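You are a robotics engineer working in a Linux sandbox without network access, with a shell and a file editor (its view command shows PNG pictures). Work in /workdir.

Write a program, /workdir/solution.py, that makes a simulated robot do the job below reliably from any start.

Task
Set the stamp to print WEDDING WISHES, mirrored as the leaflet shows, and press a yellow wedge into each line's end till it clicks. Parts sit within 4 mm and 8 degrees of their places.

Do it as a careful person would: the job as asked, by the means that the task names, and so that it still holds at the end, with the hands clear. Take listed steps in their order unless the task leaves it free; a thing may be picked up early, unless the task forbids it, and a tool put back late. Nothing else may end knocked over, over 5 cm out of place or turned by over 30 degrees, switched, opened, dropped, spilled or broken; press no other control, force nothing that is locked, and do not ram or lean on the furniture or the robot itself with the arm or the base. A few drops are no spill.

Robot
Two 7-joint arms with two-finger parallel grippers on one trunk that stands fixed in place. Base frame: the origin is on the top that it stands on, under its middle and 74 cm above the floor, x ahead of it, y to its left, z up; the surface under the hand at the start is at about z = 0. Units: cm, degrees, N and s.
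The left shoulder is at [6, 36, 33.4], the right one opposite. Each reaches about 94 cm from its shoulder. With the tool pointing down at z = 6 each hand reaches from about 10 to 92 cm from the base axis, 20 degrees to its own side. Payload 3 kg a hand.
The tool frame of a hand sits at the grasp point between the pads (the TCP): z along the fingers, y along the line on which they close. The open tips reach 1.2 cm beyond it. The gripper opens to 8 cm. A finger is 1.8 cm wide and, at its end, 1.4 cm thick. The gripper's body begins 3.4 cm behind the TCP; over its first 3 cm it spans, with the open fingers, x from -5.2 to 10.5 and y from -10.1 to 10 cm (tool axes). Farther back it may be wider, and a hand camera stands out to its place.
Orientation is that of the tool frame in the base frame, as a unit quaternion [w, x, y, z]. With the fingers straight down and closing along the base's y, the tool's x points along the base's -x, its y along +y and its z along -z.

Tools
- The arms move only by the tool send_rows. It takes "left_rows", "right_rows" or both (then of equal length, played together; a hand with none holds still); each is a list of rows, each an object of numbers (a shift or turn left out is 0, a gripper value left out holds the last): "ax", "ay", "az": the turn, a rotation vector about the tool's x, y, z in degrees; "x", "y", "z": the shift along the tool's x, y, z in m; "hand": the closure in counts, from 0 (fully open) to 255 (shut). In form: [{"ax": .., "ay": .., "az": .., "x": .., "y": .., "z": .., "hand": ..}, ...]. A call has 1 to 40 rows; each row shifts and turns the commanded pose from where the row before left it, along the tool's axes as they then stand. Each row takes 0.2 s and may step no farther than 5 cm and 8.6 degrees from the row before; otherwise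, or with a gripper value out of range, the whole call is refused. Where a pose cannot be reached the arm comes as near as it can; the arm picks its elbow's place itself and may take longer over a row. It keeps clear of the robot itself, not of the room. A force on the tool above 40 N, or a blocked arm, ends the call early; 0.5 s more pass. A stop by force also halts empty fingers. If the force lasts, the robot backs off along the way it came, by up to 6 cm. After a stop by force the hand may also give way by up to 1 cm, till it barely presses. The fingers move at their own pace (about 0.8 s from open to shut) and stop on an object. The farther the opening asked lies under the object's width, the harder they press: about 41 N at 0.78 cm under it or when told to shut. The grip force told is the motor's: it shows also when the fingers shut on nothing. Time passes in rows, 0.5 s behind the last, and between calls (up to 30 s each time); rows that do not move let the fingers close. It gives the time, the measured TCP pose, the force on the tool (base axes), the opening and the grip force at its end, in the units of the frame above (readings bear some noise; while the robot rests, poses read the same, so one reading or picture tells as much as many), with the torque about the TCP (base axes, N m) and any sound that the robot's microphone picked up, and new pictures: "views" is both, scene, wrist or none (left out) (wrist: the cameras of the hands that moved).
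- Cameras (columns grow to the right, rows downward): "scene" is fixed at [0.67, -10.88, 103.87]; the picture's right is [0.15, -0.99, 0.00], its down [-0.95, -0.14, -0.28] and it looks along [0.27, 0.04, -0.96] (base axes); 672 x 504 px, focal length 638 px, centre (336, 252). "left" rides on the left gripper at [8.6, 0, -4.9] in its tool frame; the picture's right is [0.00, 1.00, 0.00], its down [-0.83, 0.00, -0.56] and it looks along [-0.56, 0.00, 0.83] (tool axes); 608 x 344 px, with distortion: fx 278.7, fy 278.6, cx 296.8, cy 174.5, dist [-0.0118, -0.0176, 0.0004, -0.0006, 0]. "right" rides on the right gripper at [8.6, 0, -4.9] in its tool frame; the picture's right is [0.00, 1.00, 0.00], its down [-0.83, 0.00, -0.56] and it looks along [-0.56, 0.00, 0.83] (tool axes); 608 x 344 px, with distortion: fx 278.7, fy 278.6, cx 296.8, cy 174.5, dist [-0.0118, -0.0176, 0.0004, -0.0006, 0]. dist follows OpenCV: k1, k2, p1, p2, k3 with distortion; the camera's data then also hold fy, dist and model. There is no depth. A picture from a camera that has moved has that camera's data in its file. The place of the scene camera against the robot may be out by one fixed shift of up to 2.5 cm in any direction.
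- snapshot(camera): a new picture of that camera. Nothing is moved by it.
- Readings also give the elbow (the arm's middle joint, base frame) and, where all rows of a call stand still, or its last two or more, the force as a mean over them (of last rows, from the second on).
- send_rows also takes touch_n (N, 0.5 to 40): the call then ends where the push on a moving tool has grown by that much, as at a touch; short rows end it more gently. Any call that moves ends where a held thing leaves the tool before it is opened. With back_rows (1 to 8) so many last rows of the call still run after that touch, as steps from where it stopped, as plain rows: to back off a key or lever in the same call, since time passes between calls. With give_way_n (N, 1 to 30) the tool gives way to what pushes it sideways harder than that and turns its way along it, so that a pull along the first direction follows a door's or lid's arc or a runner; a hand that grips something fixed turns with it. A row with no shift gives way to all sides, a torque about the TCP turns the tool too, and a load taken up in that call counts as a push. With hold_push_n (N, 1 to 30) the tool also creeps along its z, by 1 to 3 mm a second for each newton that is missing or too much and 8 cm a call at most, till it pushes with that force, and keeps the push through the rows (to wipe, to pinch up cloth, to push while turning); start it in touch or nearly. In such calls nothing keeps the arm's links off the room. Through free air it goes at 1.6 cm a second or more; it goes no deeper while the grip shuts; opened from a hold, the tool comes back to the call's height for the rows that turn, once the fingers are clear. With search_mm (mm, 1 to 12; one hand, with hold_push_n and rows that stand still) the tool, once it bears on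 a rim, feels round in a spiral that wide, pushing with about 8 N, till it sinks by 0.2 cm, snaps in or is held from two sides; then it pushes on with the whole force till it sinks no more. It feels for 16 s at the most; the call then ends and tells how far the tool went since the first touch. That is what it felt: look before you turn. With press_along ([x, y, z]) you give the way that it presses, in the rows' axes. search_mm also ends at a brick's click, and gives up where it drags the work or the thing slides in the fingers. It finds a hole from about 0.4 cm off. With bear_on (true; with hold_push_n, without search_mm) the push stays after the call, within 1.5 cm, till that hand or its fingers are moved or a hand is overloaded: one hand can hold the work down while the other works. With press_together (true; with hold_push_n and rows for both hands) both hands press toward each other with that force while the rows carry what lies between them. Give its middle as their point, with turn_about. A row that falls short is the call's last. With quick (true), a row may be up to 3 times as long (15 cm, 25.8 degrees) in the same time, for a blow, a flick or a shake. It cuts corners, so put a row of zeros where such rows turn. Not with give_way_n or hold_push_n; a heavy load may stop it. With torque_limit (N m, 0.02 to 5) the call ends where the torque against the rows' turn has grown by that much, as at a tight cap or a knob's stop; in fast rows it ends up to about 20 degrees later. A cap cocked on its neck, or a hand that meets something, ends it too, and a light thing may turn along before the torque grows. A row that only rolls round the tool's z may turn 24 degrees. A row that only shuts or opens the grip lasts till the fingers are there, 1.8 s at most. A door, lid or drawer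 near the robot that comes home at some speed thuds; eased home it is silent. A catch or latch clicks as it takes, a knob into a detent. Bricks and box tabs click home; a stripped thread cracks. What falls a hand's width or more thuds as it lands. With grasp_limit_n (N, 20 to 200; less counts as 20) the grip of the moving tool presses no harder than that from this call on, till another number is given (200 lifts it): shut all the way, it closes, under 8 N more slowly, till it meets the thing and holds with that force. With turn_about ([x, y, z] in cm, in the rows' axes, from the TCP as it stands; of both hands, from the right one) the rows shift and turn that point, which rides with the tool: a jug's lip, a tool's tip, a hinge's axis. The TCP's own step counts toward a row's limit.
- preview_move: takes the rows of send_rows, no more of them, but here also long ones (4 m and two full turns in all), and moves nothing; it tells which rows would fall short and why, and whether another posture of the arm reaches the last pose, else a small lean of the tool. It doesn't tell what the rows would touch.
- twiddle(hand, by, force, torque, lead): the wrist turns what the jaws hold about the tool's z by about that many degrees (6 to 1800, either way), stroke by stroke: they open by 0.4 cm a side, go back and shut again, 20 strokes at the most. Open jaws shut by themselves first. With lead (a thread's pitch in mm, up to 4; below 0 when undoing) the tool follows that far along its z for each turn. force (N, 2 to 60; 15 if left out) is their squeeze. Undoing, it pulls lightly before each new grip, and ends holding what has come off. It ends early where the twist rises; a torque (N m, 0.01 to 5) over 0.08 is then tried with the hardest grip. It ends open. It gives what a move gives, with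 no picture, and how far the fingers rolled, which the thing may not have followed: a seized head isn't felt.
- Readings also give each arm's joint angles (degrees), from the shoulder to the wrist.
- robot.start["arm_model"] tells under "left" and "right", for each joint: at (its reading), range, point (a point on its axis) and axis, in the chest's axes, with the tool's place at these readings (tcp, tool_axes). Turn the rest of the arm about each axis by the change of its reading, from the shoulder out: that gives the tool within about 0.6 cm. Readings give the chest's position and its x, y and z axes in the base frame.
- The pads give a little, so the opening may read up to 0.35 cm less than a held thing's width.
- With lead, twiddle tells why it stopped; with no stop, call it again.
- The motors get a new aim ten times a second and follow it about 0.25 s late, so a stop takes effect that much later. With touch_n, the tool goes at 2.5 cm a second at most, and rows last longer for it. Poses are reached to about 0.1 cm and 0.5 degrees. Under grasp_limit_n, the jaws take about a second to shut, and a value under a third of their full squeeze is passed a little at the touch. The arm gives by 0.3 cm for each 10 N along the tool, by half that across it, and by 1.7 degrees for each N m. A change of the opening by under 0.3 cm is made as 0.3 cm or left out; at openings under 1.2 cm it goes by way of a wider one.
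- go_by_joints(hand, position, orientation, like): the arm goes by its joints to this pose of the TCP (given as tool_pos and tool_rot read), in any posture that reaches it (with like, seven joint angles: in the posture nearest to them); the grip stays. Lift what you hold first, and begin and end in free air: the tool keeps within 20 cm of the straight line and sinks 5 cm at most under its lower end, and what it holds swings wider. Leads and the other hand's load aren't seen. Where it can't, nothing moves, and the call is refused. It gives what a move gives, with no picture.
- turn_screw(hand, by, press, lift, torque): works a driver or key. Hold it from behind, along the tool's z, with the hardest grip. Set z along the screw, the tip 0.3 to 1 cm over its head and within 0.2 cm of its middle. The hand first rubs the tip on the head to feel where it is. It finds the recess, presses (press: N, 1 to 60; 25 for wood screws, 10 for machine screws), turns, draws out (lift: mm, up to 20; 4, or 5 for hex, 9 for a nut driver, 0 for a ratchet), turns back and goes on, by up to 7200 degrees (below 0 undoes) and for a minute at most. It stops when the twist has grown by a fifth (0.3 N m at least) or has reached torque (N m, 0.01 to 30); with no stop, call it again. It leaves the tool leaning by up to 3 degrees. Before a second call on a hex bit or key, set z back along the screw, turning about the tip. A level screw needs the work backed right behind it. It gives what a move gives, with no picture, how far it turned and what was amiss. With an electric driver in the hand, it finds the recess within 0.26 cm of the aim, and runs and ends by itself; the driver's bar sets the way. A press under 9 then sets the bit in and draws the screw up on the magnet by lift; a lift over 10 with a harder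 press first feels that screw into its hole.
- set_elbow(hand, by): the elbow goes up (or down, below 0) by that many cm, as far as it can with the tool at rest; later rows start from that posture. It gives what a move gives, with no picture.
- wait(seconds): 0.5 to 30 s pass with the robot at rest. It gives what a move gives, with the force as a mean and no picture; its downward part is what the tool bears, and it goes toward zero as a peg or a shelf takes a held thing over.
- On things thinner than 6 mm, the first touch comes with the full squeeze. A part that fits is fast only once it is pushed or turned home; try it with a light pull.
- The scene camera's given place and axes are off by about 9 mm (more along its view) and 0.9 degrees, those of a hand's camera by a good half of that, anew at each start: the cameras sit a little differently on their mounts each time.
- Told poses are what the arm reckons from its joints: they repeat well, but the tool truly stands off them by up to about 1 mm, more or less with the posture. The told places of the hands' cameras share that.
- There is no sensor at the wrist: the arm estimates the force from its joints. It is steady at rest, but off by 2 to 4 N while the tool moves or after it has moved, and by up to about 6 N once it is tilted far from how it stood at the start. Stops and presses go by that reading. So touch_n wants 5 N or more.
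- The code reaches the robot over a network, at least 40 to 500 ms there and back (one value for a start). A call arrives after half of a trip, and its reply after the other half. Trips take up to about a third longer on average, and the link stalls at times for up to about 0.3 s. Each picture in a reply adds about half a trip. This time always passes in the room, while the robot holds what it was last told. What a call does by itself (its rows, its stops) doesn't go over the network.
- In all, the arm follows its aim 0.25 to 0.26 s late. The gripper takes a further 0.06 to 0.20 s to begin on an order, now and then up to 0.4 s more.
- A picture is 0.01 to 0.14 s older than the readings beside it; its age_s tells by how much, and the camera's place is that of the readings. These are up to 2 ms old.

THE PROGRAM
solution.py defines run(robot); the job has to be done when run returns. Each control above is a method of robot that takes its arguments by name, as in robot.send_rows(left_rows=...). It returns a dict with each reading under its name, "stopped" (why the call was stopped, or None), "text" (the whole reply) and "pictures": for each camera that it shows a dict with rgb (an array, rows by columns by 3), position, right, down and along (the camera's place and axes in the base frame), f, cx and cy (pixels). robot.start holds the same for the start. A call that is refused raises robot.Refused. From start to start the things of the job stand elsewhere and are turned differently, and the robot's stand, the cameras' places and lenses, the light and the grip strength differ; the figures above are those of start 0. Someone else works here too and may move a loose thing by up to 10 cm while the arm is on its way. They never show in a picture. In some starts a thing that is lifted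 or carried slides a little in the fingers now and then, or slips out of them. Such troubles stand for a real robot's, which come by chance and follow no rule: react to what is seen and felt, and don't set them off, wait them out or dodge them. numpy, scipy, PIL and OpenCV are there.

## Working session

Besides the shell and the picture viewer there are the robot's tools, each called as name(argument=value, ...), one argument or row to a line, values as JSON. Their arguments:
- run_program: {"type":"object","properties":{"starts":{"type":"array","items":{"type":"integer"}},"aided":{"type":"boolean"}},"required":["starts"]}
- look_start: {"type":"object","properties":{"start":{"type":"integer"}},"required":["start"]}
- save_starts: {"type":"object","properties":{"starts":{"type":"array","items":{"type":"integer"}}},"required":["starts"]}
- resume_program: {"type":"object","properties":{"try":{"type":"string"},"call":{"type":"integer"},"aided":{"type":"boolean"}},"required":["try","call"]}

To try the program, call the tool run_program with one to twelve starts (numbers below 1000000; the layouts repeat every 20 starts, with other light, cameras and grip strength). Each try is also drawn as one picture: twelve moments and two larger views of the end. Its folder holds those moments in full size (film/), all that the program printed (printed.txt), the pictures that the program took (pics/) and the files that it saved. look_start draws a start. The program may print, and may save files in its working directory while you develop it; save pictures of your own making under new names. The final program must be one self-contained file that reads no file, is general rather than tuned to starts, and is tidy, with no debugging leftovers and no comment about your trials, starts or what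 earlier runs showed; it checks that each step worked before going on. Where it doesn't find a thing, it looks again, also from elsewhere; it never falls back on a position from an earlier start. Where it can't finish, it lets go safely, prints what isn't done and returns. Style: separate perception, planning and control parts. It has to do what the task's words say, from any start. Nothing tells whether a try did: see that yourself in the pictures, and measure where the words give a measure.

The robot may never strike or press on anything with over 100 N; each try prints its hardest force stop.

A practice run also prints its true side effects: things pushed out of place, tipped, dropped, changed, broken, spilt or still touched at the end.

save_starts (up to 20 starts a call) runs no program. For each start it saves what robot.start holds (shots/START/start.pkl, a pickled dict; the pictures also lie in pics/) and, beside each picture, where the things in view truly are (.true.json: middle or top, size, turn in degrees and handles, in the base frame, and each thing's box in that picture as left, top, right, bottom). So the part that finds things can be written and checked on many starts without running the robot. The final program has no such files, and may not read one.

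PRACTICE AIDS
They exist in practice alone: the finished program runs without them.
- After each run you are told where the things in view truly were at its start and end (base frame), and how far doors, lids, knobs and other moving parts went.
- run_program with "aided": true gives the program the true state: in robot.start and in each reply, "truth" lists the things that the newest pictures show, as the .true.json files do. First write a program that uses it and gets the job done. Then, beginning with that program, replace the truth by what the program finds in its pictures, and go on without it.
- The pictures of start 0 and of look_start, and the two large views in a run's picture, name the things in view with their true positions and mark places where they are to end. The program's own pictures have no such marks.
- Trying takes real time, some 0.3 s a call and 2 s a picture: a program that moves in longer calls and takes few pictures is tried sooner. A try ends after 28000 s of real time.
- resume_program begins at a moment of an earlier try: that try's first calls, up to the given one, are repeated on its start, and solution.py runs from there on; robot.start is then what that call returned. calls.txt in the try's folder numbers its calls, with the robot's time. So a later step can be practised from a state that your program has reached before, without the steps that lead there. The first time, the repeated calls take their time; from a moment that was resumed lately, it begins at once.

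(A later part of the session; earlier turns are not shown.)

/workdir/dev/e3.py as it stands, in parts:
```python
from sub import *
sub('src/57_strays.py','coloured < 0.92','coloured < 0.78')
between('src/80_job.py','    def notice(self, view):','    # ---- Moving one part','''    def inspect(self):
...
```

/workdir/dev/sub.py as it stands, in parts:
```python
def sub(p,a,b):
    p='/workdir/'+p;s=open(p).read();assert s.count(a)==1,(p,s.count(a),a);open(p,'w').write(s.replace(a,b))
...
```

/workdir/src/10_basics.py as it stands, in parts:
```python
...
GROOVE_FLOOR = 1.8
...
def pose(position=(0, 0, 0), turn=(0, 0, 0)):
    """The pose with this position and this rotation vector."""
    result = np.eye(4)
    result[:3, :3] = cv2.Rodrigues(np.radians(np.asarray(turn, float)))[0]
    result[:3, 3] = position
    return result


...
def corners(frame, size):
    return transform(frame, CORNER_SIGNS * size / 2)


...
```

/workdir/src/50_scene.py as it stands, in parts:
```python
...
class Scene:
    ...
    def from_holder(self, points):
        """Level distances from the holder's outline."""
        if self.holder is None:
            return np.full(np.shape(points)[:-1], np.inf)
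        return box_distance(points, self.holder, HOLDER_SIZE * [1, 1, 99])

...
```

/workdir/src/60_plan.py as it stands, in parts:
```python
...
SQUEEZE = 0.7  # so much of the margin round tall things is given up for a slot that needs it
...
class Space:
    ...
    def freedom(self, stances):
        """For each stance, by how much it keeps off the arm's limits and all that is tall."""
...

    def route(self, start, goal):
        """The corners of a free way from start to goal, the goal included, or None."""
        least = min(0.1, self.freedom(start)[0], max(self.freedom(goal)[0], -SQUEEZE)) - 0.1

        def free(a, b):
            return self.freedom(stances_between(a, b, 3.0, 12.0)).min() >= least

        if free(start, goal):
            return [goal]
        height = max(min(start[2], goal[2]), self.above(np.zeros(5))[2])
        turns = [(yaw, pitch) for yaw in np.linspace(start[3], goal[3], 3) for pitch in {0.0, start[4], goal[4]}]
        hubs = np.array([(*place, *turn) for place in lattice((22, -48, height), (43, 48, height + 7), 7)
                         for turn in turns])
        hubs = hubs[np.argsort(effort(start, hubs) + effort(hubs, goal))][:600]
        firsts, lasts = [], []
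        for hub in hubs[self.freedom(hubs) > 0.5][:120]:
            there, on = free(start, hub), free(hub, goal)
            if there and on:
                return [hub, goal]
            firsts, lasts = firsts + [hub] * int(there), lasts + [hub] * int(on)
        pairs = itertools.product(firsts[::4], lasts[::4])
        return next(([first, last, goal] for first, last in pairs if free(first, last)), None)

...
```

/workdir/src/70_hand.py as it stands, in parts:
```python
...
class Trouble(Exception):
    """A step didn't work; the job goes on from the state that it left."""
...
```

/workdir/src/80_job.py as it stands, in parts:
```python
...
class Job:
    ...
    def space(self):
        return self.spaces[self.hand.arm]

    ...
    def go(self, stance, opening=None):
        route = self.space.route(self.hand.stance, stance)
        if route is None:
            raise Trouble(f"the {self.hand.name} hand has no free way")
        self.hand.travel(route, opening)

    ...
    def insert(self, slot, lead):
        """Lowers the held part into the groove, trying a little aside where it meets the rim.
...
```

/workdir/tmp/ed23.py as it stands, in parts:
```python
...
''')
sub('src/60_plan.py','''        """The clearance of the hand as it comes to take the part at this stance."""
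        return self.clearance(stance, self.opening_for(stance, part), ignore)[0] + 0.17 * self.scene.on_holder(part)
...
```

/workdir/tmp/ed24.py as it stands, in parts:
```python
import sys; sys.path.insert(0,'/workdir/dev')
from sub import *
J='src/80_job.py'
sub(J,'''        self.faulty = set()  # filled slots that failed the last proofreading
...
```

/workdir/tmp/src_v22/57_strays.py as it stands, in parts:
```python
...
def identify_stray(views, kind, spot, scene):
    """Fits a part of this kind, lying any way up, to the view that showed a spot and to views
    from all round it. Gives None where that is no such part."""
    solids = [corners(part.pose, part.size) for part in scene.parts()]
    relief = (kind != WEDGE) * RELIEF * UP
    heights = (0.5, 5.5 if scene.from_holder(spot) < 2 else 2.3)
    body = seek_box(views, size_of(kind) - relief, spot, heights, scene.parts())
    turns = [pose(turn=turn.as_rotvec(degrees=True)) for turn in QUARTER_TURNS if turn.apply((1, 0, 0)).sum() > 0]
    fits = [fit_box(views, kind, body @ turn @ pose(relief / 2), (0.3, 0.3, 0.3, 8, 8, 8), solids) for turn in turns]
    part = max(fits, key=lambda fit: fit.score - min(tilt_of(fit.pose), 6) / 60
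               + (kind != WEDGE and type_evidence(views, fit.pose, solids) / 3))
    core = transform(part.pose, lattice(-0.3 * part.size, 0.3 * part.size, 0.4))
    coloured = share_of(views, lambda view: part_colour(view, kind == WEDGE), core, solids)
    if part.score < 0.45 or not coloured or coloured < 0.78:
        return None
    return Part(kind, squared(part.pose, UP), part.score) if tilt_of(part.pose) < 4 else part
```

View /workdir/tmp/g.png

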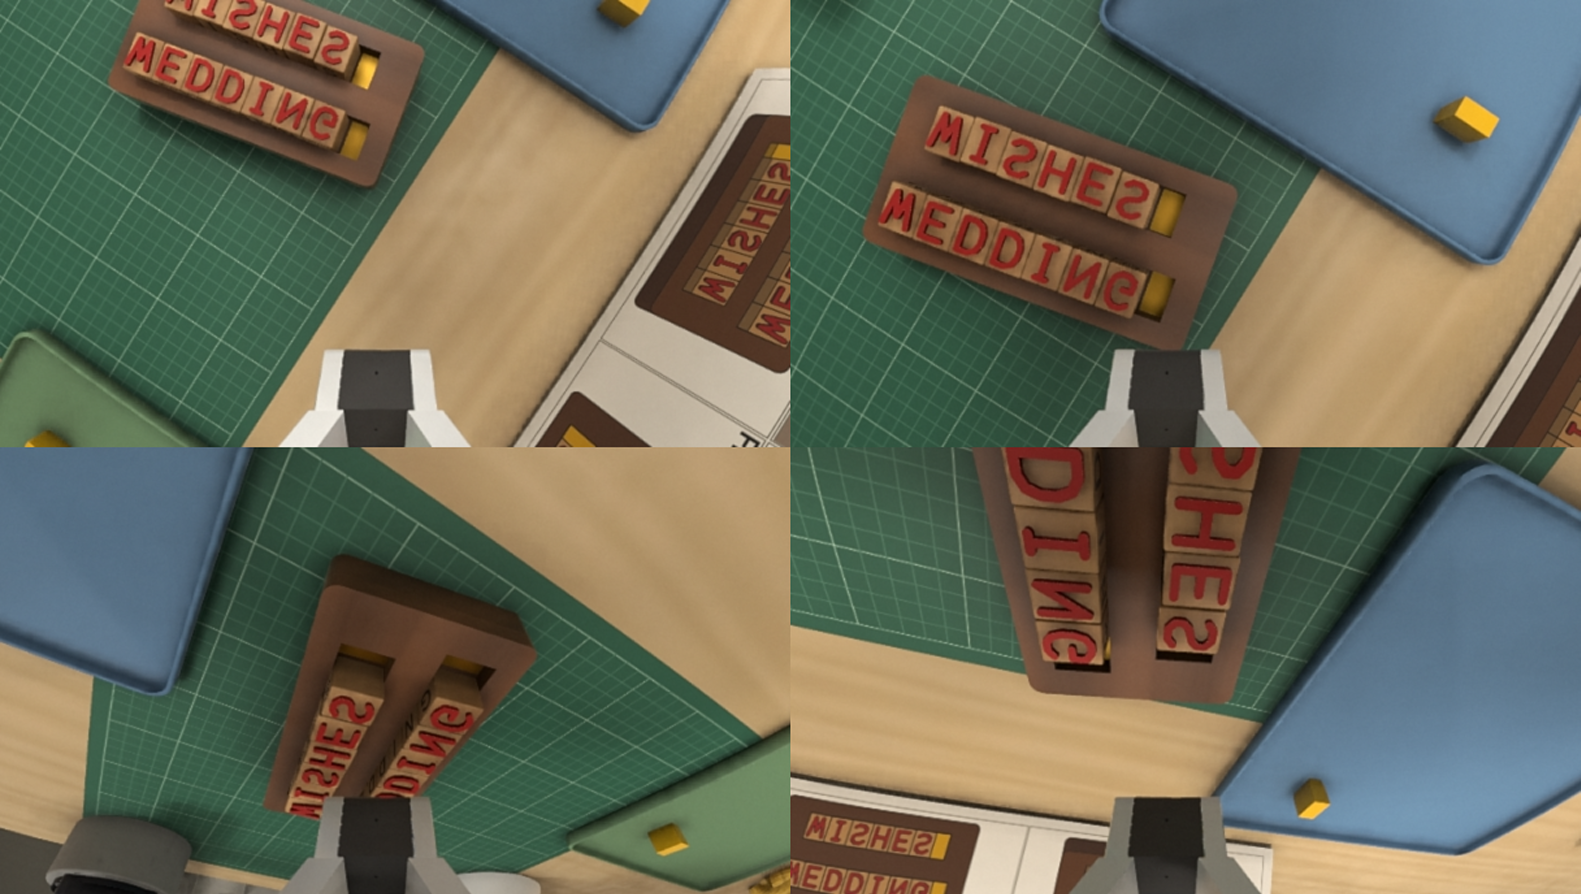

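```bash
cd /workdir; grep -n -B14 -A16 "no free way" runs/023_start104/log.txt | cut -c1-200 | head -40; echo; grep -n -B12 -A6 "didn't close" runs/023_start102/log.txt | cut -c1-200; echo;  grep -n -B8 -A3 "isn't where" runs/023_start110/log.txt | grep -v locate_seated | cut -c1-200; grep -n identify_stray runs/023_start110/log.txt
```

```text
439-      #340 t574.4 l 9r [31.93, 41.89, 30.6, -21.56, 0.09] o2.73 F[1.6, -2.1, -1.5] j[-11, -54, -2, 167, -2, 67, -33] de1   
440-      #341 t577.0 l 9r [29.97, 55.98, 38.02, 40.24, -0.07] o2.73 F[0.5, -3.1, -1.7] j[-36, -46, -3, 152, -2, 74, 3] de2   
441-  = choose  right W[51.54, -41.16, 1.1] turn[-0.0, -0.0, -170.1] s0.97 [51.54, -41.16, 2.72, 99.89, 0.0] > [34.0, 12.0, 3.12, 90.0, 0.0] seats=False [0.9s]
442-> take  right W[51.54, -41.16, 1.1] turn[-0.0, -0.0, -170.1] s0.97 [51.54, -41.16, 2.72, 99.89, 0.0] > [34.0, 12.0, 3.12, 90.0, 0.0] seats=False
443-      #343 t580.5 r 11r [40.75, -48.64, 22.92, 30.38, 0.25] o2.65 F[0.1, -1.6, 0.0] j[-2, -23, -19, 158, -11, 44, -42] de4   
444-      #344 t583.4 r 10r [51.48, -41.25, 7.73, 99.9, 0.05] o2.65 F[1.3, -1.0, -0.9] j[9, 16, -14, 145, 10, 21, -113] de2   
445-      #345 t584.4 r 1r [51.45, -41.24, 7.75, 99.65, 0.13] o2.65 F[1.3, -1.1, -1.0] j[9, 16, -14, 145, 10, 21, -113] de2   
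446-    view43 right held None
447-  = locate_loose view43 W[51.38, -41.17, 1.1] turn[-0.0, -0.0, -169.9] s0.99 [0.0s]
448-      #346 t585.9 r 2r [51.43, -41.17, 5.44, 100.3, 0.18] o2.65 F[-0.3, -1.6, -0.6] j[7, 19, -11, 144, 12, 17, -116] de3   
449-      #347 t588.2 r 7r [51.42, -41.14, 2.87, 100.14, 0.18] o2.65 F[0.0, -1.0, -1.3] j[5, 24, -8, 143, 14, 13, -117] de3   
450-      #348 t589.4 r 1r [51.41, -41.09, 2.88, 100.3, -0.15] o1.68 F[-0.1, -0.8, -1.6] j[4, 24, -8, 143, 15, 13, -118] de3   
451-      #349 t591.5 r 5r [51.43, -41.15, 7.72, 100.3, -0.15] o1.68 F[0.8, -0.7, -2.7] j[10, 16, -14, 145, 12, 20, -115] de3   
452-> set_down  [34.0, 12.0, 3.12, 90.0, 0.0]
453:!! Trying again: the right hand has no free way
454-      #350 t593.2 r 1r [51.46, -41.16, 8.67, 100.3, -0.15] o1.68 F[-0.2, -1.2, -1.8] j[10, 14, -15, 145, 10, 21, -114] de2   
455-> set_down  [43.0, -3.0, 2.72, 30.0, 0.0]
456-      #351 t596.4 r 11r [43.0, -27.48, 7.76, 30.16, -0.06] o1.68 F[1.8, -2.7, -1.8] j[36, 8, -20, 159, 12, 14, -26] de2   
457-      #352 joints [21, 7, -7, 159, 4, 14, -20] 
458-      #353 t600.0 r 5r [43.0, -15.19, 7.82, 30.27, -0.0] o1.68 F[-0.4, 0.0, 0.7] j[32, 12, -2, 151, 2, 17, -2] de0   
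459-      #354 t601.8 r 5r [42.99, -3.01, 7.73, 30.27, 0.11] o1.68 F[-0.3, -2.8, -2.0] j[41, 19, 1, 138, 0, 23, 12] de0   
460-      #355 t603.4 r 3r [43.02, -2.99, 4.36, 29.66, -0.3] o1.68 F[-0.9, -0.4, -1.3] j[42, 24, 0, 137, -1, 18, 13] de0   
461-      #356 t605.0 r 4r [43.0, -3.03, 2.89, 29.66, -0.3] o1.68 F[1.0, -0.9, -1.0] j[42, 27, 0, 136, -1, 17, 13] de0   
462-      #357 t606.3 r 1r [43.0, -3.03, 2.88, 29.66, -0.3] o2.57 F[0.9, -1.0, -1.1] j[42, 27, 0, 136, -1, 17, 13] de0   
463-      #358 t608.1 r 5r [42.96, -3.06, 7.73, 29.66, -0.0] o2.57 F[0.4, 0.2, -0.4] j[41, 19, 1, 138, -1, 23, 12] de0   
464-  = choose  right W[42.94, -3.07, 1.1] turn[0.0, 0.0, 119.7] s0.00 [43.06, -3.29, 2.47, 119.66, 0.0] > [34.38, -5.76, 4.27, 33.95, 0.0] seats=True [0.0s]
465-> take  right W[42.94, -3.07, 1.1] turn[0.0, 0.0, 119.7] s0.00 [43.06, -3.29, 2.47, 119.66, 0.0] > [34.38, -5.76, 4.27, 33.95, 0.0] seats=True
466-      #360 t612.0 r 13r [43.01, -3.34, 7.77, 119.74, 0.06] o3.0 F[0.0, -1.0, -0.6] j[23, 20, 17, 138, -14, 24, -68] de4   
467-      #361 t613.1 r 1r [43.02, -3.32, 7.81, 119.59, 0.06] o3.0 F[-0.1, -0.8, -1.0] j[23, 20, 17, 138, -14, 24, -68] de4   
468-    view44 right held None
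469-  = locate_loose view44 W[43.05, -3.03, 1.1] turn[0.0, 0.0, 120.2] s0.99 [0.0s]

202-> take  left D[24.79, 52.87, 1.1] turn[0.0, 0.0, 30.5] s0.99 [24.79, 52.87, 2.04, 30.52, 30.0] > [40.0, 3.0, 2.04, 30.0, 30.0] seats=False
203-      #163 t246.9 l 19r [28.94, 20.52, 7.68, 30.49, 30.03] o3.02 F[-0.8, -1.1, 0.1] j[27, 1, -2, 164, 40, 40, 19] de0   
204-      #164 t248.6 l 5r [26.83, 36.68, 7.74, 30.29, 30.18] o3.02 F[-0.4, -1.1, 0.6] j[9, -4, -17, 171, 14, 42, 9] de1   
205-      #165 t250.4 l 5r [24.79, 52.87, 7.81, 30.26, 30.26] o3.02 F[0.7, -1.5, 1.0] j[-8, 2, -31, 162, -5, 46, -5] de1   
206-      #166 joints [-22, 2, -17, 162, -6, 46, -4] 
207-      #167 t253.2 l 1r [24.81, 52.83, 7.62, 30.31, 30.08] o3.02 F[0.0, -0.5, 1.7] j[-22, 2, -17, 162, -6, 46, -4] de0   
208-    view27 left held None
209-  = locate_loose view27 D[24.79, 52.87, 1.1] turn[0.0, 0.0, 31.2] s0.99 [0.0s]
210-      #168 t254.6 l 2r [24.77, 52.94, 4.68, 31.43, 29.83] o3.02 F[0.5, -1.3, 0.5] j[-23, 9, -16, 161, -2, 40, -6] de2   
211-      #169 t256.7 l 7r [24.76, 52.9, 2.05, 31.43, 29.83] o3.02 F[-1.0, -0.9, -0.1] j[-23, 15, -15, 160, 1, 35, -8] de3   
212-      #170 t258.0 l 1r [24.75, 52.9, 2.06, 31.43, 29.83] o0.0 F[-1.1, -1.1, -0.2] j[-23, 15, -15, 160, 1, 35, -8] de3   
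213-      #171 t259.4 l 1r [24.75, 52.9, 2.05, 31.43, 29.83] o2.99 F[-1.0, -1.0, -0.1] j[-23, 15, -15, 160, 1, 35, -8] de3   
214:!! Trying again: the fingers didn't close on the D
215-      #172 t261.3 l 6r [24.74, 52.92, 8.65, 31.38, 29.66] o2.99 F[-0.5, -1.5, -0.1] j[-22, 0, -18, 162, -6, 47, -4] de0   
216-> search 
217-      #174 t262.9 l 3r [30.13, 55.73, 15.22, 39.04, 33.66] o0.0 F[-1.2, -0.8, -0.3] j[-22, -1, -17, 148, 0, 66, 0] de0   
218-      #175 t263.9 l 1r [30.12, 55.73, 15.19, 39.03, 33.77] o0.0 F[-1.3, -0.9, 0.2] j[-22, -1, -17, 148, 0, 66, 0] de0   
219-    view28 left held None
220-  = choose  left D[24.38, 58.58, 1.1] turn[0.0, 0.0, 32.1] s0.99 [24.38, 58.58, 1.94, 32.1, 15.0] > [40.0, 3.0, 1.94, 30.0, 15.0] seats=False [0.3s]

928-  = track_holder  True [0.0s]
930-  = choose  left G[24.8, -8.99, 1.09] turn[0.0, 0.0, -149.1] s0.63 [24.8, -8.99, 1.74, -59.06, 0.0] > [28.0, -12.0, 1.75, -90.0, 0.0] seats=False [0.2s]
931-> take  left G[24.8, -8.99, 1.09] turn[0.0, 0.0, -149.1] s0.63 [24.8, -8.99, 1.74, -59.06, 0.0] > [28.0, -12.0, 1.75, -90.0, 0.0] seats=False
932-      #665 t1134.9 l 11r [24.91, -8.97, 7.62, -58.98, -0.06] o2.73 F[-0.4, 1.2, 0.8] j[72, 18, -4, 139, 4, 22, 5] de1   
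933-      #666 t1136.0 l 1r [24.9, -8.98, 7.61, -59.33, 0.04] o2.73 F[-0.8, 0.4, 0.8] j[72, 18, -4, 139, 4, 22, 5] de1   
934-    view90 left held None
935-  = locate_loose view90 None [0.0s]
936:!! Trying again: the G isn't where it was
937-      #667 t1137.3 l 1r [24.87, -8.92, 8.61, -59.23, -0.06] o2.73 F[0.3, 0.3, -0.3] j[72, 17, -4, 140, 3, 23, 6] de1   
938-  = choose  left G[24.82, -9.05, 1.1] turn[0.0, 0.0, 30.5] s0.99 [24.61, -9.18, 2.47, -149.54, 0.0] > [32.35, -4.77, 4.27, -136.26, 0.0] seats=True [0.0s]
939-> take  left G[24.82, -9.05, 1.1] turn[0.0, 0.0, 30.5] s0.99 [24.61, -9.18, 2.47, -149.54, 0.0] > [32.35, -4.77, 4.27, -136.26, 0.0] seats=True
819:  = identify_stray (view67, view71, view72, view73, view74, view75) G[24.8, -8.99, 1.09] turn[0.0, 0.0, -149.1] s0.63 [1.4s]
843:  = identify_stray (view70, view76, view77, view78, view79, view80) wedge[42.93, 16.59, 1.3] turn[0.0, 0.0, -90.8] s0.83 [1.4s]
871:  = identify_stray (view67, view81, view82, view83, view84, view85) wedge[28.89, -27.5, 1.29] turn[-0.0, 0.0, -90.1] s0.76 [1.5s]
```

```bash
cd /workdir; python3 - <<'EOF'
import sys; sys.path.insert(0,'/workdir/dev')
from sub import *
sub('src/57_strays.py','''    if part.score < 0.45 or not coloured or coloured < 0.78:
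''','''    sunk = scene.from_holder(part.pose[:3, 3]) < 0 and corners(part.pose, part.size)[:, 2].min() < GROOVE_FLOOR - 0.4
    if part.score < 0.45 or not coloured or coloured < 0.78 or sunk:  # the grooves' floors have yellow marks
''')
sub('src/60_plan.py','''    def route(self, start, goal):
        """The corners of a free way from start to goal, the goal included, or None."""
        least = min(0.1, self.freedom(start)[0], max(self.freedom(goal)[0], -SQUEEZE)) - 0.1
''','''    def route(self, start, goal, slack=0.1):
        """The corners of a way from start to goal, the goal included, or None. Give or take
        the slack, the way is as free as its ends."""
        least = min(0.1, self.freedom(start)[0], max(self.freedom(goal)[0], -SQUEEZE)) - slack
''')
sub('src/80_job.py','''        route = self.space.route(self.hand.stance, stance)
        if route is None:
            raise Trouble(f"the {self.hand.name} hand has no free way")''','''        route = self.space.route(self.hand.stance, stance) or self.space.route(self.hand.stance, stance, 0.45)
        if route is None:
            raise Trouble(f"the {self.hand.name} hand has no free way")''')
EOF
bash dev/build.sh final; awk 'length>120{print FILENAME": "FNR": "length}' src/*.py; cat src/20_view.py src/25_fit.py src/30_holder.py
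```

```text
2140 solution.py
src/20_view.py: 84: 121
src/30_holder.py: 150: 124
src/55_find.py: 91: 122
src/55_find.py: 95: 132
src/80_job.py: 75: 121
src/80_job.py: 150: 123
src/80_job.py: 162: 124
# =====================================================================================
# Perception
# =====================================================================================

class Lens:
    """A hand camera's optics, and the correction of its told place on the hand."""

    def __init__(self, picture):
        self.focal = np.array([picture["f"], picture.get("fy", picture["f"])])
        self.centre = np.array([picture["cx"], picture["cy"]])
        self.dist = np.asarray(picture.get("dist", np.zeros(5)), float)
        self.correction = np.eye(4)
        self.floor = 0.0  # the table's height as this arm reckons it, taken off all its poses
        rows, columns = picture["rgb"].shape[:2]
        pixels = np.stack(np.meshgrid(np.arange(columns), np.arange(rows)), -1).astype(float)
        matrix = np.array([[self.focal[0], 0, self.centre[0]],
                           [0, self.focal[1], self.centre[1]], [0, 0, 1]])
        flat = cv2.undistortPoints(pixels.reshape(-1, 1, 2), matrix, self.dist)
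        self.rays = np.dstack([flat.reshape(rows, columns, 2), np.ones((rows, columns))])

    def project(self, points):
        """Pixels of points in the camera's frame; those out of its field land far outside."""
        depth = np.maximum(points[..., 2], 0.3)
        x, y = points[..., 0] / depth, points[..., 1] / depth
        k1, k2, p1, p2, k3 = self.dist
        r2 = np.minimum(x * x + y * y, 2.0)
        radial = 1 + r2 * (k1 + r2 * (k2 + r2 * k3))
        x, y = (x * radial + 2 * p1 * x * y + p2 * (r2 + 2 * x * x),
                y * radial + p1 * (r2 + 2 * y * y) + 2 * p2 * x * y)
        return np.stack([x, y], -1) * self.focal + self.centre


def sample(image, pixels):
    """The image's values at pixels of any shape, zero outside it."""
    flat = np.clip(pixels, -1e4, 1e4).reshape(-1, 2).astype(np.float32)
    padded = np.pad(flat, ((0, -len(flat) % 256 + 256), (0, 0))).reshape(-1, 256, 2)
    values = cv2.remap(image, padded[..., 0], padded[..., 1], cv2.INTER_LINEAR)
    return values.reshape(-1, *image.shape[2:])[:len(flat)].reshape(
        *pixels.shape[:-1], *image.shape[2:])


class View:
    """One picture of a hand camera, with the state of that hand."""

    def __init__(self, picture, lens, tool, opening):
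        self.lens, self.told_tool, self.opening = lens, tool, opening
        self.rgb = cv2.GaussianBlur(picture["rgb"].astype(np.float32), (0, 0), 0.6)
        axes = np.array([picture["right"], picture["down"], picture["along"]], float).T
        self.told_camera = pose(picture["position"], Rotation.from_matrix(axes).as_rotvec(degrees=True))
        self.held = None  # the corners of what the fingers hold, in the tool frame

    @property
    def tool(self):
        return shifted(self.told_tool, -self.lens.floor * UP)

    @property
    def camera(self):
        return shifted(self.told_camera @ self.lens.correction, -self.lens.floor * UP)

    @property
    def eye(self):
        return self.camera[:3, 3]

    @cached_property
    def redness(self):
        red, green, _ = cv2.split(self.rgb)
        return (red - green) / (red + green + 20)

    @cached_property
    def yellowness(self):
        red, green, blue = cv2.split(self.rgb)
        warm = np.minimum(red, green)
        return (warm - blue) / (warm + blue + 20)

    def project(self, points):
        return self.lens.project(transform(inverse(self.camera), points))

    def toward(self, point, height):
        """Where the line of sight to a point is at this height."""
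        return point + (self.eye - point) * (height - point[2]) / (self.eye[2] - point[2])

    def before(self, point, solids):
        """Those of the solids that are nearer to the eye than a point."""
        return [solid for solid in solids if np.linalg.norm(solid.mean(0) - self.eye) < np.linalg.norm(point - self.eye)]

    def free_mask(self, solids=(), margin=3, with_held=True):
        """One where neither the hand, nor what it holds, nor the given convex solids show."""
        pieces = finger_corners(self.opening, 1) + finger_corners(self.opening, -1)
        if with_held and self.held is not None:
            pieces.append(self.held)
        hidden = np.zeros(self.rgb.shape[:2], np.uint8)
        for solid in [transform(self.tool, piece) for piece in pieces] + list(solids):
            if transform(inverse(self.camera), solid)[:, 2].min() > 0.5:
                outline = np.clip(self.project(solid), -3000, 3000).round().astype(np.int32)
                cv2.fillConvexPoly(hidden, cv2.convexHull(outline), 1)
        hidden[[0, -1]] = hidden[:, [0, -1]] = 1
        hidden = cv2.dilate(hidden, np.ones((2 * margin + 1, 2 * margin + 1), np.uint8))
        return 1 - hidden.astype(np.float32)


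class Plan:
    """A level grid on which pictures are laid out as if seen from straight above."""

    def __init__(self, low, high, height, scale):
        self.low, self.scale = np.asarray(low, float), scale
        x, y = np.meshgrid(np.arange(low[0], high[0], 1 / scale),
                           np.arange(low[1], high[1], 1 / scale))
        self.points = np.dstack([x, y, np.full(x.shape, float(height))])

    def draw(self, view, image):
        """The image on the grid, and where the view has a free sight of the grid."""
        pixels = view.project(self.points)
        return sample(image, pixels), sample(view.free_mask(), pixels) > 0.99

    def blend(self, views, feature):
        """The mean of a feature over all views, and where any of them sees the grid."""
        drawn = [self.draw(view, feature(view)) for view in views]
        count = sum(seen.astype(np.float32) for _, seen in drawn)
        return sum(image * seen for image, seen in drawn) / np.maximum(count, 1), count > 0


def find_rectangle(plan, image, size, yaws, allowed=1.0):
    """The level pose at which a rectangle stands out most from its surround, and by how much."""
    reach = np.ceil(np.linalg.norm(size) / 2 + 2.5)
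    offsets = Plan((-reach, -reach), (reach + 0.1, reach + 0.1), 0, plan.scale).points
    scores = []
    for yaw in yaws:
        depth = box_distance(offsets, flat_pose((0, 0, 0), yaw), np.array([*size, 99]))
        inside, around = depth < 0, (depth > 0.3) & (depth < 2.2)
        kernel = inside / inside.sum() - around / around.sum()
        scores.append(allowed * cv2.filter2D(image, -1, kernel, borderType=cv2.BORDER_REPLICATE))
    k, row, column = np.unravel_index(np.argmax(scores), np.shape(scores))
    return flat_pose(plan.points[row, column] * [1, 1, 0], yaws[k]), scores[k][row, column]


# ---- Fitting poses ----

def soften(errors):
    """Shrinks large errors, so that their squares add up to a Cauchy loss."""
    return np.sign(errors) * np.sqrt(np.log1p(errors ** 2))


def gauss_newton(errors, x, steps, rounds=8):
    """Minimises the sum of squared errors, with derivatives taken over the given steps."""
    now = errors(x)
    for _ in range(rounds):
        slopes = np.array([(errors(x + step) - now) / step.sum() for step in np.diag(steps)]).T
        change = -np.linalg.lstsq(slopes, now, rcond=None)[0]
        for share in (1.0, 0.4, 0.1):
            then = errors(x + share * change)
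            if then @ then < now @ now:
                break
        else:
            return x
        x, now = x + share * change, then
        if np.all(np.abs(share * change) < 0.15 * steps):
            break
    return x


class Freedom:
    """The ways in which a pose may differ from a guess: spread tells how far, for three shifts
    and three turns along the axes of a frame (the base's if none); zero holds that one fixed."""

    def __init__(self, guess, spread, axes=None):
        self.free = np.flatnonzero(spread)
        self.spread = np.asarray(spread, float)[self.free]
        self.steps = np.array([0.03, 0.03, 0.03, 1.0, 1.0, 1.0])[self.free]
        self.pivot = pose(guess[:3, 3], (0, 0, 0) if axes is None else turn_of(axes))
        self.local = inverse(self.pivot) @ guess
        self.start = np.zeros(len(self.free))

    def __call__(self, x):
        full = np.zeros(6)
        full[self.free] = x
        return self.pivot @ pose(full[:3], full[3:]) @ self.local

    def solve(self, errors, x):
        """The values at which the errors of the pose, and its difference, are least."""
        return gauss_newton(lambda x: np.r_[errors(self(x)), x / self.spread], x, self.steps)


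# ---- The holder, by its edges ----

@dataclass
class Edges:
    """Sample points on a thing's edges in its own frame, each with the edge's direction and
    the direction across it in which the brightness falls (if polar) or merely changes."""
    points: np.ndarray
    along: np.ndarray
    across: np.ndarray
    polar: np.ndarray

    def __getitem__(self, chosen):
        return Edges(self.points[chosen], self.along[chosen], self.across[chosen],
                     self.polar[chosen])


def match_edges(view, frame, edges, free, reach):
    """Looks across each edge for its best place within so many pixels. Gives the edges' points,
    the pixels found, the normals in the picture, and the share of edges that were found."""
    def pixels(points):
        return view.project(transform(frame, points))

    at = pixels(edges.points)
    tangent = unit(pixels(edges.points + 0.01 * edges.along) - at)
    normal = np.c_[-tangent[:, 1], tangent[:, 0]]
    normal *= np.sign(((pixels(edges.points + 0.01 * edges.across) - at) * normal).sum(1))[:, None]
    steps = np.arange(-reach - 1, reach + 1.01, 0.5)
    track = at[:, None] + steps[:, None] * normal[:, None]
    profile = np.log(np.mean([sample(view.rgb, track + k * tangent[:, None])
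                              for k in (-2, -1, 0, 1, 2)], 0) + 25)
    linear = np.exp(profile)
    change = (linear[:, 4:] - linear[:, :-4]) / linear.mean((1, 2), keepdims=True)
    strength = np.where(edges.polar[:, None], -change.sum(-1) / 1.7, np.linalg.norm(change, axis=-1))
    strength *= sample(free, track[:, 2:-2]) > 0.99
    best, rows = strength.argmax(1), np.arange(len(at))
    inner = best.clip(1, strength.shape[1] - 2)
    before, peak, after = (strength[rows, inner + k] for k in (-1, 0, 1))
    offset = steps[inner + 2] + 0.25 * (before - after) / np.minimum(before - 2 * peak + after, -1e-6)
    visible = sample(free, at) > 0.99
    found = visible & (best == inner) & (peak > 0.06) & (before != 0) & (after != 0)
    matched = (at + offset[:, None] * normal)[found]
    return edges.points[found], matched, normal[found], int(visible.sum())


def holder_edges(holder, eye):
    """The edges of the holder's top that show sharply from this eye point."""
    rows = []
    rims = [(0.0, HOLDER_SIZE[:2], 1.1, 1)]
    rims += [(y, np.array([length, GROOVE_WIDTH]), 0.3, -1) for _, y, length in LINES]
    for y, size, corner, outward in rims:
        for axis, side in itertools.product((0, 1), (-1, 1)):
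            span = size[1 - axis] / 2 - corner
            normal, along = side * np.eye(3)[axis], np.eye(3)[1 - axis]
            for t in np.linspace(-span, span, int(span * 3) + 3):
                point = np.array([0, y, HOLDER_SIZE[2]]) + normal * size[axis] / 2 + along * t
                rows.append((*point, *along, *(normal * outward), outward))
    rows = np.array(rows)
    points, across, outer = rows[:, :3], rows[:, 6:9], rows[:, 9] > 0
    facing = (unit(transform(inverse(holder), eye) - points) * across).sum(1)
    wall_shows = facing > 0.12
    return Edges(points, rows[:, 3:6], across, wall_shows)[wall_shows | outer & (facing < -0.03)]


def match_holder(view, holder, contents, reach):
    solids = [corners(holder @ part.pose, part.size + 0.1) for part in contents]
    return match_edges(view, holder, holder_edges(holder, view.eye), view.free_mask(solids), reach)


def edge_errors(views, frame, matches):
    """How many pixels the edges of a thing at this pose lie off those that were found."""
    return np.concatenate([((view.project(transform(frame, points)) - pixels) * normals).sum(1)
                           for view, (points, pixels, normals, _) in zip(views, matches)])


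def agreement(views, frame, matches, within=0.9):
    agreeing = np.sum(np.abs(edge_errors(views, frame, matches)) < within)
    return agreeing / max(sum(match[3] for match in matches), 1)


def fit_holder(views, guess, contents=(), slack=0.03, level=3.0, reaches=(12, 8, 5, 3, 2.5)):
    """Fits the holder's pose to its edges. Gives the pose and the share of edges that agree.
    It may be off by level along the table, and by slack out of its plane."""
    freedom = Freedom(guess, (level, level, slack, 3 * slack, 3 * slack, 7 * level))
    x = freedom.start
    for reach in reaches:
        matches = [match_holder(view, freedom(x), contents, reach) for view in views]
        if sum(len(match[0]) for match in matches) < 20:
            return guess, 0.0
        x = freedom.solve(lambda frame: soften(edge_errors(views, frame, matches) / max(0.4, reach / 5)), x)
    return freedom(x), agreement(views, freedom(x), matches)


def seek_holder(views, guess, contents=(), slack=0.03):
    """Fits the holder from ever farther starts round the guess, till one fits well."""
    best = (guess, 0.0)
    for start in sorted(itertools.product((-1.8, -0.9, 0, 0.9, 1.8), repeat=2), key=np.linalg.norm):
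        fit = fit_holder(views, guess @ pose((*start, 0)), contents, slack)
        best = fit if fit[1] > best[1] else best
        if best[1] > 0.85:
            break
    return best


def pinkness(view):
    """High on the holder's red-brown wood, low on the table, the mat and the trays."""
    red, green, blue = cv2.split(view.rgb)
    tint = (red - green) / (red + green + 20) - 0.6 * (green - blue) / (green + blue + 20)
    return np.clip(tint, -0.03, 0.12)


def views_of(views, holder):
    """The views that show most of the holder, those with the fullest sight first."""
    top = transform(holder, Plan(-HOLDER_SIZE / 2, HOLDER_SIZE / 2, HOLDER_SIZE[2], 1).points)
    shares = [sample(view.free_mask(), view.project(top)).mean() for view in views]
    order = np.argsort([0.003 * np.linalg.norm(view.eye - holder[:3, 3]) - share
                        for view, share in zip(views, shares)])
    return [views[k] for k in order if shares[k] > 0.6]


def find_holder(views, leaflet, contents=(), slack=0.5):
    """Searches the views for the holder. Gives its pose, or None."""
    plan = Plan((2, -50), (62, 50), HOLDER_SIZE[2], 2)
    image, seen = plan.blend(views, pinkness)
    image[~seen] = 0.02
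    allowed = leaflet.distance(plan.points * [1, 1, 0]) > 3.5
    guess, _ = find_rectangle(plan, image, HOLDER_SIZE[:2], np.arange(0, 180, 4), allowed)
    showing = views_of(views, guess)[:1]
    if not showing:
        return None
    holder, share = max((seek_holder(showing, guess @ flat_pose((0, 0, 0), flip), contents, slack)
                         for flip in (0, 180)), key=lambda fit: fit[1])
    return flat_pose(holder[:3, 3] * [1, 1, 0], yaw_of(holder)) if share > 0.6 else None


def calibrate(views, holder):
    """Corrects the place of one hand's camera from its views of the holder, and gives the holder's
    pose. Where the views disagree, as when the holder was moved meanwhile, it gives None."""
    lens = views[0].lens
    matches = [match_holder(view, seek_holder([view], holder, slack=1.0)[0], (), 2.5) for view in views]

    def placed(x):
        lens.correction = pose(x[:3], x[3:6])
        return holder @ pose(x[6:9], (0, 0, x[9]))

    x = np.zeros(10)
    for scale in (10.0, 2.0, 0.7):
        x = least_squares(lambda x: np.r_[edge_errors(views, placed(x), matches), x[:6] * scale], x,
                          loss="cauchy", f_scale=scale).x
    holder = placed(x)
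    if abs(holder[2, 3]) > 0.8 or any(agreement([view], holder, [match], 2.5) < 0.6 for view, match in zip(views, matches)):
        lens.correction = np.eye(4)
        return None
    lens.floor = holder[2, 3]
    return shifted(holder, -lens.floor * UP)
```

```bash
cd /workdir; cut -c1-160 src/35_font.py; cat src/40_parts.py src/45_boxes.py; python3 -m pyflakes solution.py 2>&1 | head; python3 -m pycodestyle --version
```

```text
# ---- Letter blocks and wedges, by drawing them and comparing the drawing with the picture ----

# The strokes of the mirrored type as seen from above, in the part frame.
STROKE_WIDTH = 0.275
STROKES = {
    "D": [[(0.46, -0.75), (0.46, 0.75), (-0.07, 0.75), (-0.41, 0.55), (-0.54, 0.0), (-0.41, -0.55),
           (-0.07, -0.75), (0.46, -0.75)]],
    "E": [[(-0.45, 0.75), (0.46, 0.75), (0.46, -0.75), (-0.45, -0.75)], [(0.46, 0.0), (-0.3, 0.0)]],
    "G": [[(-0.47, 0.6), (-0.2, 0.77), (0.15, 0.77), (0.42, 0.55), (0.54, 0.05), (0.44, -0.49),
           (0.17, -0.74), (-0.2, -0.75), (-0.52, -0.56), (-0.52, -0.07), (-0.1, -0.06)]],
    "H": [[(-0.49, 0.75), (-0.49, -0.75)], [(0.49, 0.75), (0.49, -0.75)], [(-0.49, 0.0), (0.49, 0.0)]],
    "I": [[(0.0, 0.75), (0.0, -0.75)], [(-0.24, 0.75), (0.24, 0.75)], [(-0.24, -0.75), (0.24, -0.75)]],
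    "N": [[(0.49, -0.74), (0.49, 0.74), (-0.49, -0.74), (-0.49, 0.74)]],
    "S": [[(-0.45, 0.58), (-0.19, 0.76), (0.23, 0.75), (0.48, 0.5), (0.39, 0.16), (-0.39, -0.16),
           (-0.48, -0.5), (-0.23, -0.75), (0.19, -0.76), (0.45, -0.58)]],
    "W": [[(-0.58, 0.74), (-0.3, -0.74), (0.0, 0.32), (0.3, -0.74), (0.58, 0.74)]],
}
REVERSIBLE = ("H", "I", "N", "S", WEDGE)  # these are the same after half a turn
GLYPH_SCALE, GLYPH_REACH = 40, 2.5


def glyph_distances(strokes):
    """A map of the distance from the type's outline, below zero on the type."""
    grid = Plan((-GLYPH_REACH,) * 2, (GLYPH_REACH,) * 2, 0, GLYPH_SCALE).points[..., :2]
    nearest = np.min([rod_distance(grid, start, end)
                      for stroke in strokes for start, end in zip(stroke, stroke[1:])], 0)
    return (nearest - STROKE_WIDTH / 2).astype(np.float32)


GLYPHS = {letter: glyph_distances(strokes) for letter, strokes in STROKES.items()}
WEDGE_TAPER = 0.1
WEDGE_OUTLINE = np.array([(x * (0.6 - narrowing), y * 1.1, z) for x in (-1, 1) for y in (-1, 1)
                          for z, narrowing in ((0.9, 0), (-0.4, 0), (-0.9, WEDGE_TAPER))])


def glyph_at(letter, places):
    pixels = ((np.clip(places, -2.4, 2.4) + GLYPH_REACH) * GLYPH_SCALE).astype(np.float32)
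    return cv2.remap(GLYPHS[letter], pixels[..., 0], pixels[..., 1], cv2.INTER_LINEAR)


def standardise(values, weights):
    values = (values - np.sum(values * weights ** 2) / np.sum(weights ** 2)) * weights
    return values.ravel() / (np.linalg.norm(values) + 1e-6)


class Patch:
    """The piece of a view round a part's coloured area: the red type, or the whole wedge."""

    def __init__(self, view, kind, frame, solids=(), held=False):
        self.view, self.kind, self.to_camera = view, kind, inverse(view.camera)
        wedge = kind == WEDGE
        area = (corners(frame, WEDGE_SIZE + 0.7) if wedge
                else corners(frame @ pose((0, 0, BLOCK_SIZE[2] / 2 - RELIEF)), BLOCK_SIZE * [1, 1, 0]))
        facing = unit(view.eye - area.mean(0)) @ frame[:3, 2]
        self.scale = view.lens.focal[0] / np.linalg.norm(view.eye - area.mean(0))
        outline = np.clip(view.project(area), -3000, 3000).round().astype(np.int32)
        region = cv2.fillConvexPoly(np.zeros(view.rgb.shape[:2], np.uint8), cv2.convexHull(outline), 1)
        weights = region * view.free_mask(view.before(frame[:3, 3], solids), 1 if held else 3, not held)
        whole = max(cv2.contourArea(cv2.convexHull(outline)), 40)
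        self.usable = weights.sum() > (0.3 if held else 0.7) * whole and (wedge or facing > 0.2)
        if self.usable:
            left, top, width, height = cv2.boundingRect(cv2.dilate(region, np.ones((7, 7), np.uint8)))
            self.window = np.s_[top:top + height, left:left + width]
            self.weights, self.rays = weights[self.window], view.lens.rays[self.window]
            self.colour = (np.clip(view.yellowness[self.window], -0.05, 0.3) if wedge
                           else np.maximum(view.redness[self.window], 0.08))
            self.wanted = standardise(self.colour, self.weights)

    def draw(self, frame):
        """How much of each pixel the colour covers with the part at this pose."""
        local = self.to_camera @ frame
        if self.kind == WEDGE:
            outline = transform(local, WEDGE_OUTLINE)
            outline = (outline[:, :2] / outline[:, 2:]).astype(np.float32)
            outline = cv2.convexHull(outline)[:, 0]
            inward = unit(np.roll(outline, -1, 0) - outline) @ [[0, 1], [-1, 0]]
            depth = (self.rays[..., :2] @ inward.T - (outline * inward).sum(1)).min(-1)
            depth *= self.view.lens.focal[0]
        else:
            eye, rays = inverse(local)[:3, 3], self.rays @ local[:3, :3]
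            slopes = rays[..., :2] / np.minimum(rays[..., 2:], -1e-3)
            levels = BLOCK_SIZE[2] / 2 - RELIEF * np.array([0, 0.45, 0.9])
            depth = -self.scale * np.min([glyph_at(self.kind, eye[:2] + slopes * (level - eye[2]))
                                          for level in levels], 0)
        return cv2.GaussianBlur(np.clip(0.5 + depth / 1.5, 0, 1), (0, 0), 1.0)

    def errors(self, frame):
        return standardise(self.draw(frame), self.weights) - self.wanted

    def score(self, frame):
        """The correlation with the picture; zero where the colours are not those of a part."""
        cover = self.draw(frame)
        on, off = (cover > 0.6) & (self.weights > 0), (cover < 0.2) & (self.weights > 0)
        if min(on.sum(), off.sum()) < 8 or self.colour[on].mean() - self.colour[off].mean() < 0.09:
            return 0.0
        _, green, blue = self.view.rgb[self.window][off].mean(0)
        if self.kind != WEDGE and green - blue < 0.045 * (green + blue):
            return 0.0
        return float(standardise(cover, self.weights) @ self.wanted)


def fit_part(views, kind, guess, spread, solids=(), held=False, axes=None):
    """Fits a part's pose to the views. Gives a Part with its score."""
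    freedom = Freedom(guess, spread, axes)
    x, patches = freedom.start, []
    for _ in range(2):
        patches = [Patch(view, kind, freedom(x), solids, held) for view in views]
        patches = [patch for patch in patches if patch.usable]
        if not patches:
            return Part(kind, guess, 0.0)
        x = freedom.solve(lambda frame: np.concatenate([20 * p.errors(frame) for p in patches]), x)
    return Part(kind, freedom(x), float(np.mean([patch.score(freedom(x)) for patch in patches])))


def turned_glyphs():
    """Every letter at every tenth degree, as rows to correlate a 2.6 cm wide patch with."""
    grid = Plan((-1.3, -1.3), (1.31, 1.31), 0, 10).points
    disc = (np.linalg.norm(grid, axis=-1) < 1.25).astype(float)
    names = [(letter, yaw) for letter in GLYPHS
             for yaw in range(0, 180 if letter in REVERSIBLE else 360, 10)]
    drawn = [glyph_at(letter, transform(flat_pose((0, 0, 0), -yaw), grid)[..., :2]) for letter, yaw in names]
    rows = [standardise(cv2.GaussianBlur(np.clip(0.5 - 10 * d, 0, 1), (0, 0), 1.0), disc) for d in drawn]
    return grid, disc, names, np.array(rows)


GLYPH_GRID, GLYPH_DISC, GLYPH_NAMES, GLYPH_ROWS = turned_glyphs()


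def guess_letters(view, face, reach=0.3):
    """The likeliest letters on a face (a frame at the type's level), as (score, letter, pose)."""
    shifts = Plan((-reach, -reach), (reach + 0.01, reach + 0.01), 0, 10).points.reshape(-1, 3)
    pixels = view.project(transform(face, GLYPH_GRID + shifts[:, None, None]))
    patches = sample(np.maximum(view.redness, 0.12), pixels)
    scores = np.array([standardise(patch, GLYPH_DISC) for patch in patches]) @ GLYPH_ROWS.T
    guesses = {}
    for k in np.argsort(scores.max(0)):
        letter, yaw = GLYPH_NAMES[k]
        middle = shifts[scores[:, k].argmax()] - UP * (BLOCK_SIZE[2] - RELIEF) / 2
        guesses[letter] = (scores[:, k].max(), letter, face @ flat_pose(middle, yaw))
    return sorted(guesses.values(), key=lambda guess: -guess[0])


def colour_spots(view, excess, height, least):
    """Points at the given height round which the view shows a part-sized spot of a colour."""
    reach = 1.25 * (view.eye[2] - height) + 3
    plan = Plan(view.eye - reach, view.eye + reach, height, 5)
    image, seen = plan.draw(view, excess)
    image = image * seen
    near = cv2.GaussianBlur(image, (0, 0), 0.8 * plan.scale)
    peaks = (near == cv2.dilate(near, np.ones((9, 9), np.uint8))) & (near > least)
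    return plan.points[peaks & (np.linalg.norm((plan.points - view.eye)[..., :2], axis=-1) < reach)]


# ---- Parts that don't show their type, by their edges ----

def box_edges(kind, eye):
    """The edges of a part's body that show from an eye point in its own frame."""
    size = size_of(kind) - (kind != WEDGE) * RELIEF * UP
    centre = (size - size_of(kind)) / 2
    rows, axes = [], np.eye(3)
    for axis, first, second in itertools.product(range(3), (-1, 1), (-1, 1)):
        a, b = first * axes[(axis + 1) % 3], second * axes[(axis + 2) % 3]
        middle = centre + (a + b) * size / 2
        sight = unit(eye - middle)
        facing = sorted([sight @ a, sight @ b])
        if facing[1] > 0.2 and not -0.03 < facing[0] < 0.2:
            for t in np.linspace(-0.32, 0.32, 5) * size[axis]:
                rows.append((*(middle + t * axes[axis]), *axes[axis], *np.cross(axes[axis], sight)))
    rows = np.array(rows).reshape(-1, 9)
    if kind == WEDGE:
        rows[:, 0] *= np.interp(rows[:, 2], (-0.9, -0.4), (1 - WEDGE_TAPER / 0.6, 1))
    return Edges(rows[:, :3], rows[:, 3:6], rows[:, 6:], np.zeros(len(rows), bool))


def fit_box(views, kind, guess, spread, solids, reaches=(6, 4, 3, 2)):
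    """Fits a part to its edges. Gives a Part whose score is the share of edges that agree."""
    freedom = Freedom(guess, spread)
    masks = [view.free_mask(view.before(guess[:3, 3], solids)) for view in views]
    x = freedom.start
    for reach in reaches:
        frame = freedom(x)
        matches = [match_edges(view, frame, box_edges(kind, transform(inverse(frame), view.eye)), mask, reach)
                   for view, mask in zip(views, masks)]
        if sum(len(match[0]) for match in matches) < 8:
            return Part(kind, guess, 0.0)
        x = freedom.solve(lambda frame: soften(edge_errors(views, frame, matches) / 0.6), x)
    return Part(kind, freedom(x), agreement(views, freedom(x), matches, 0.8))
python3.13: No module named pyflakes
python3.13: No module named pycodestyle
```

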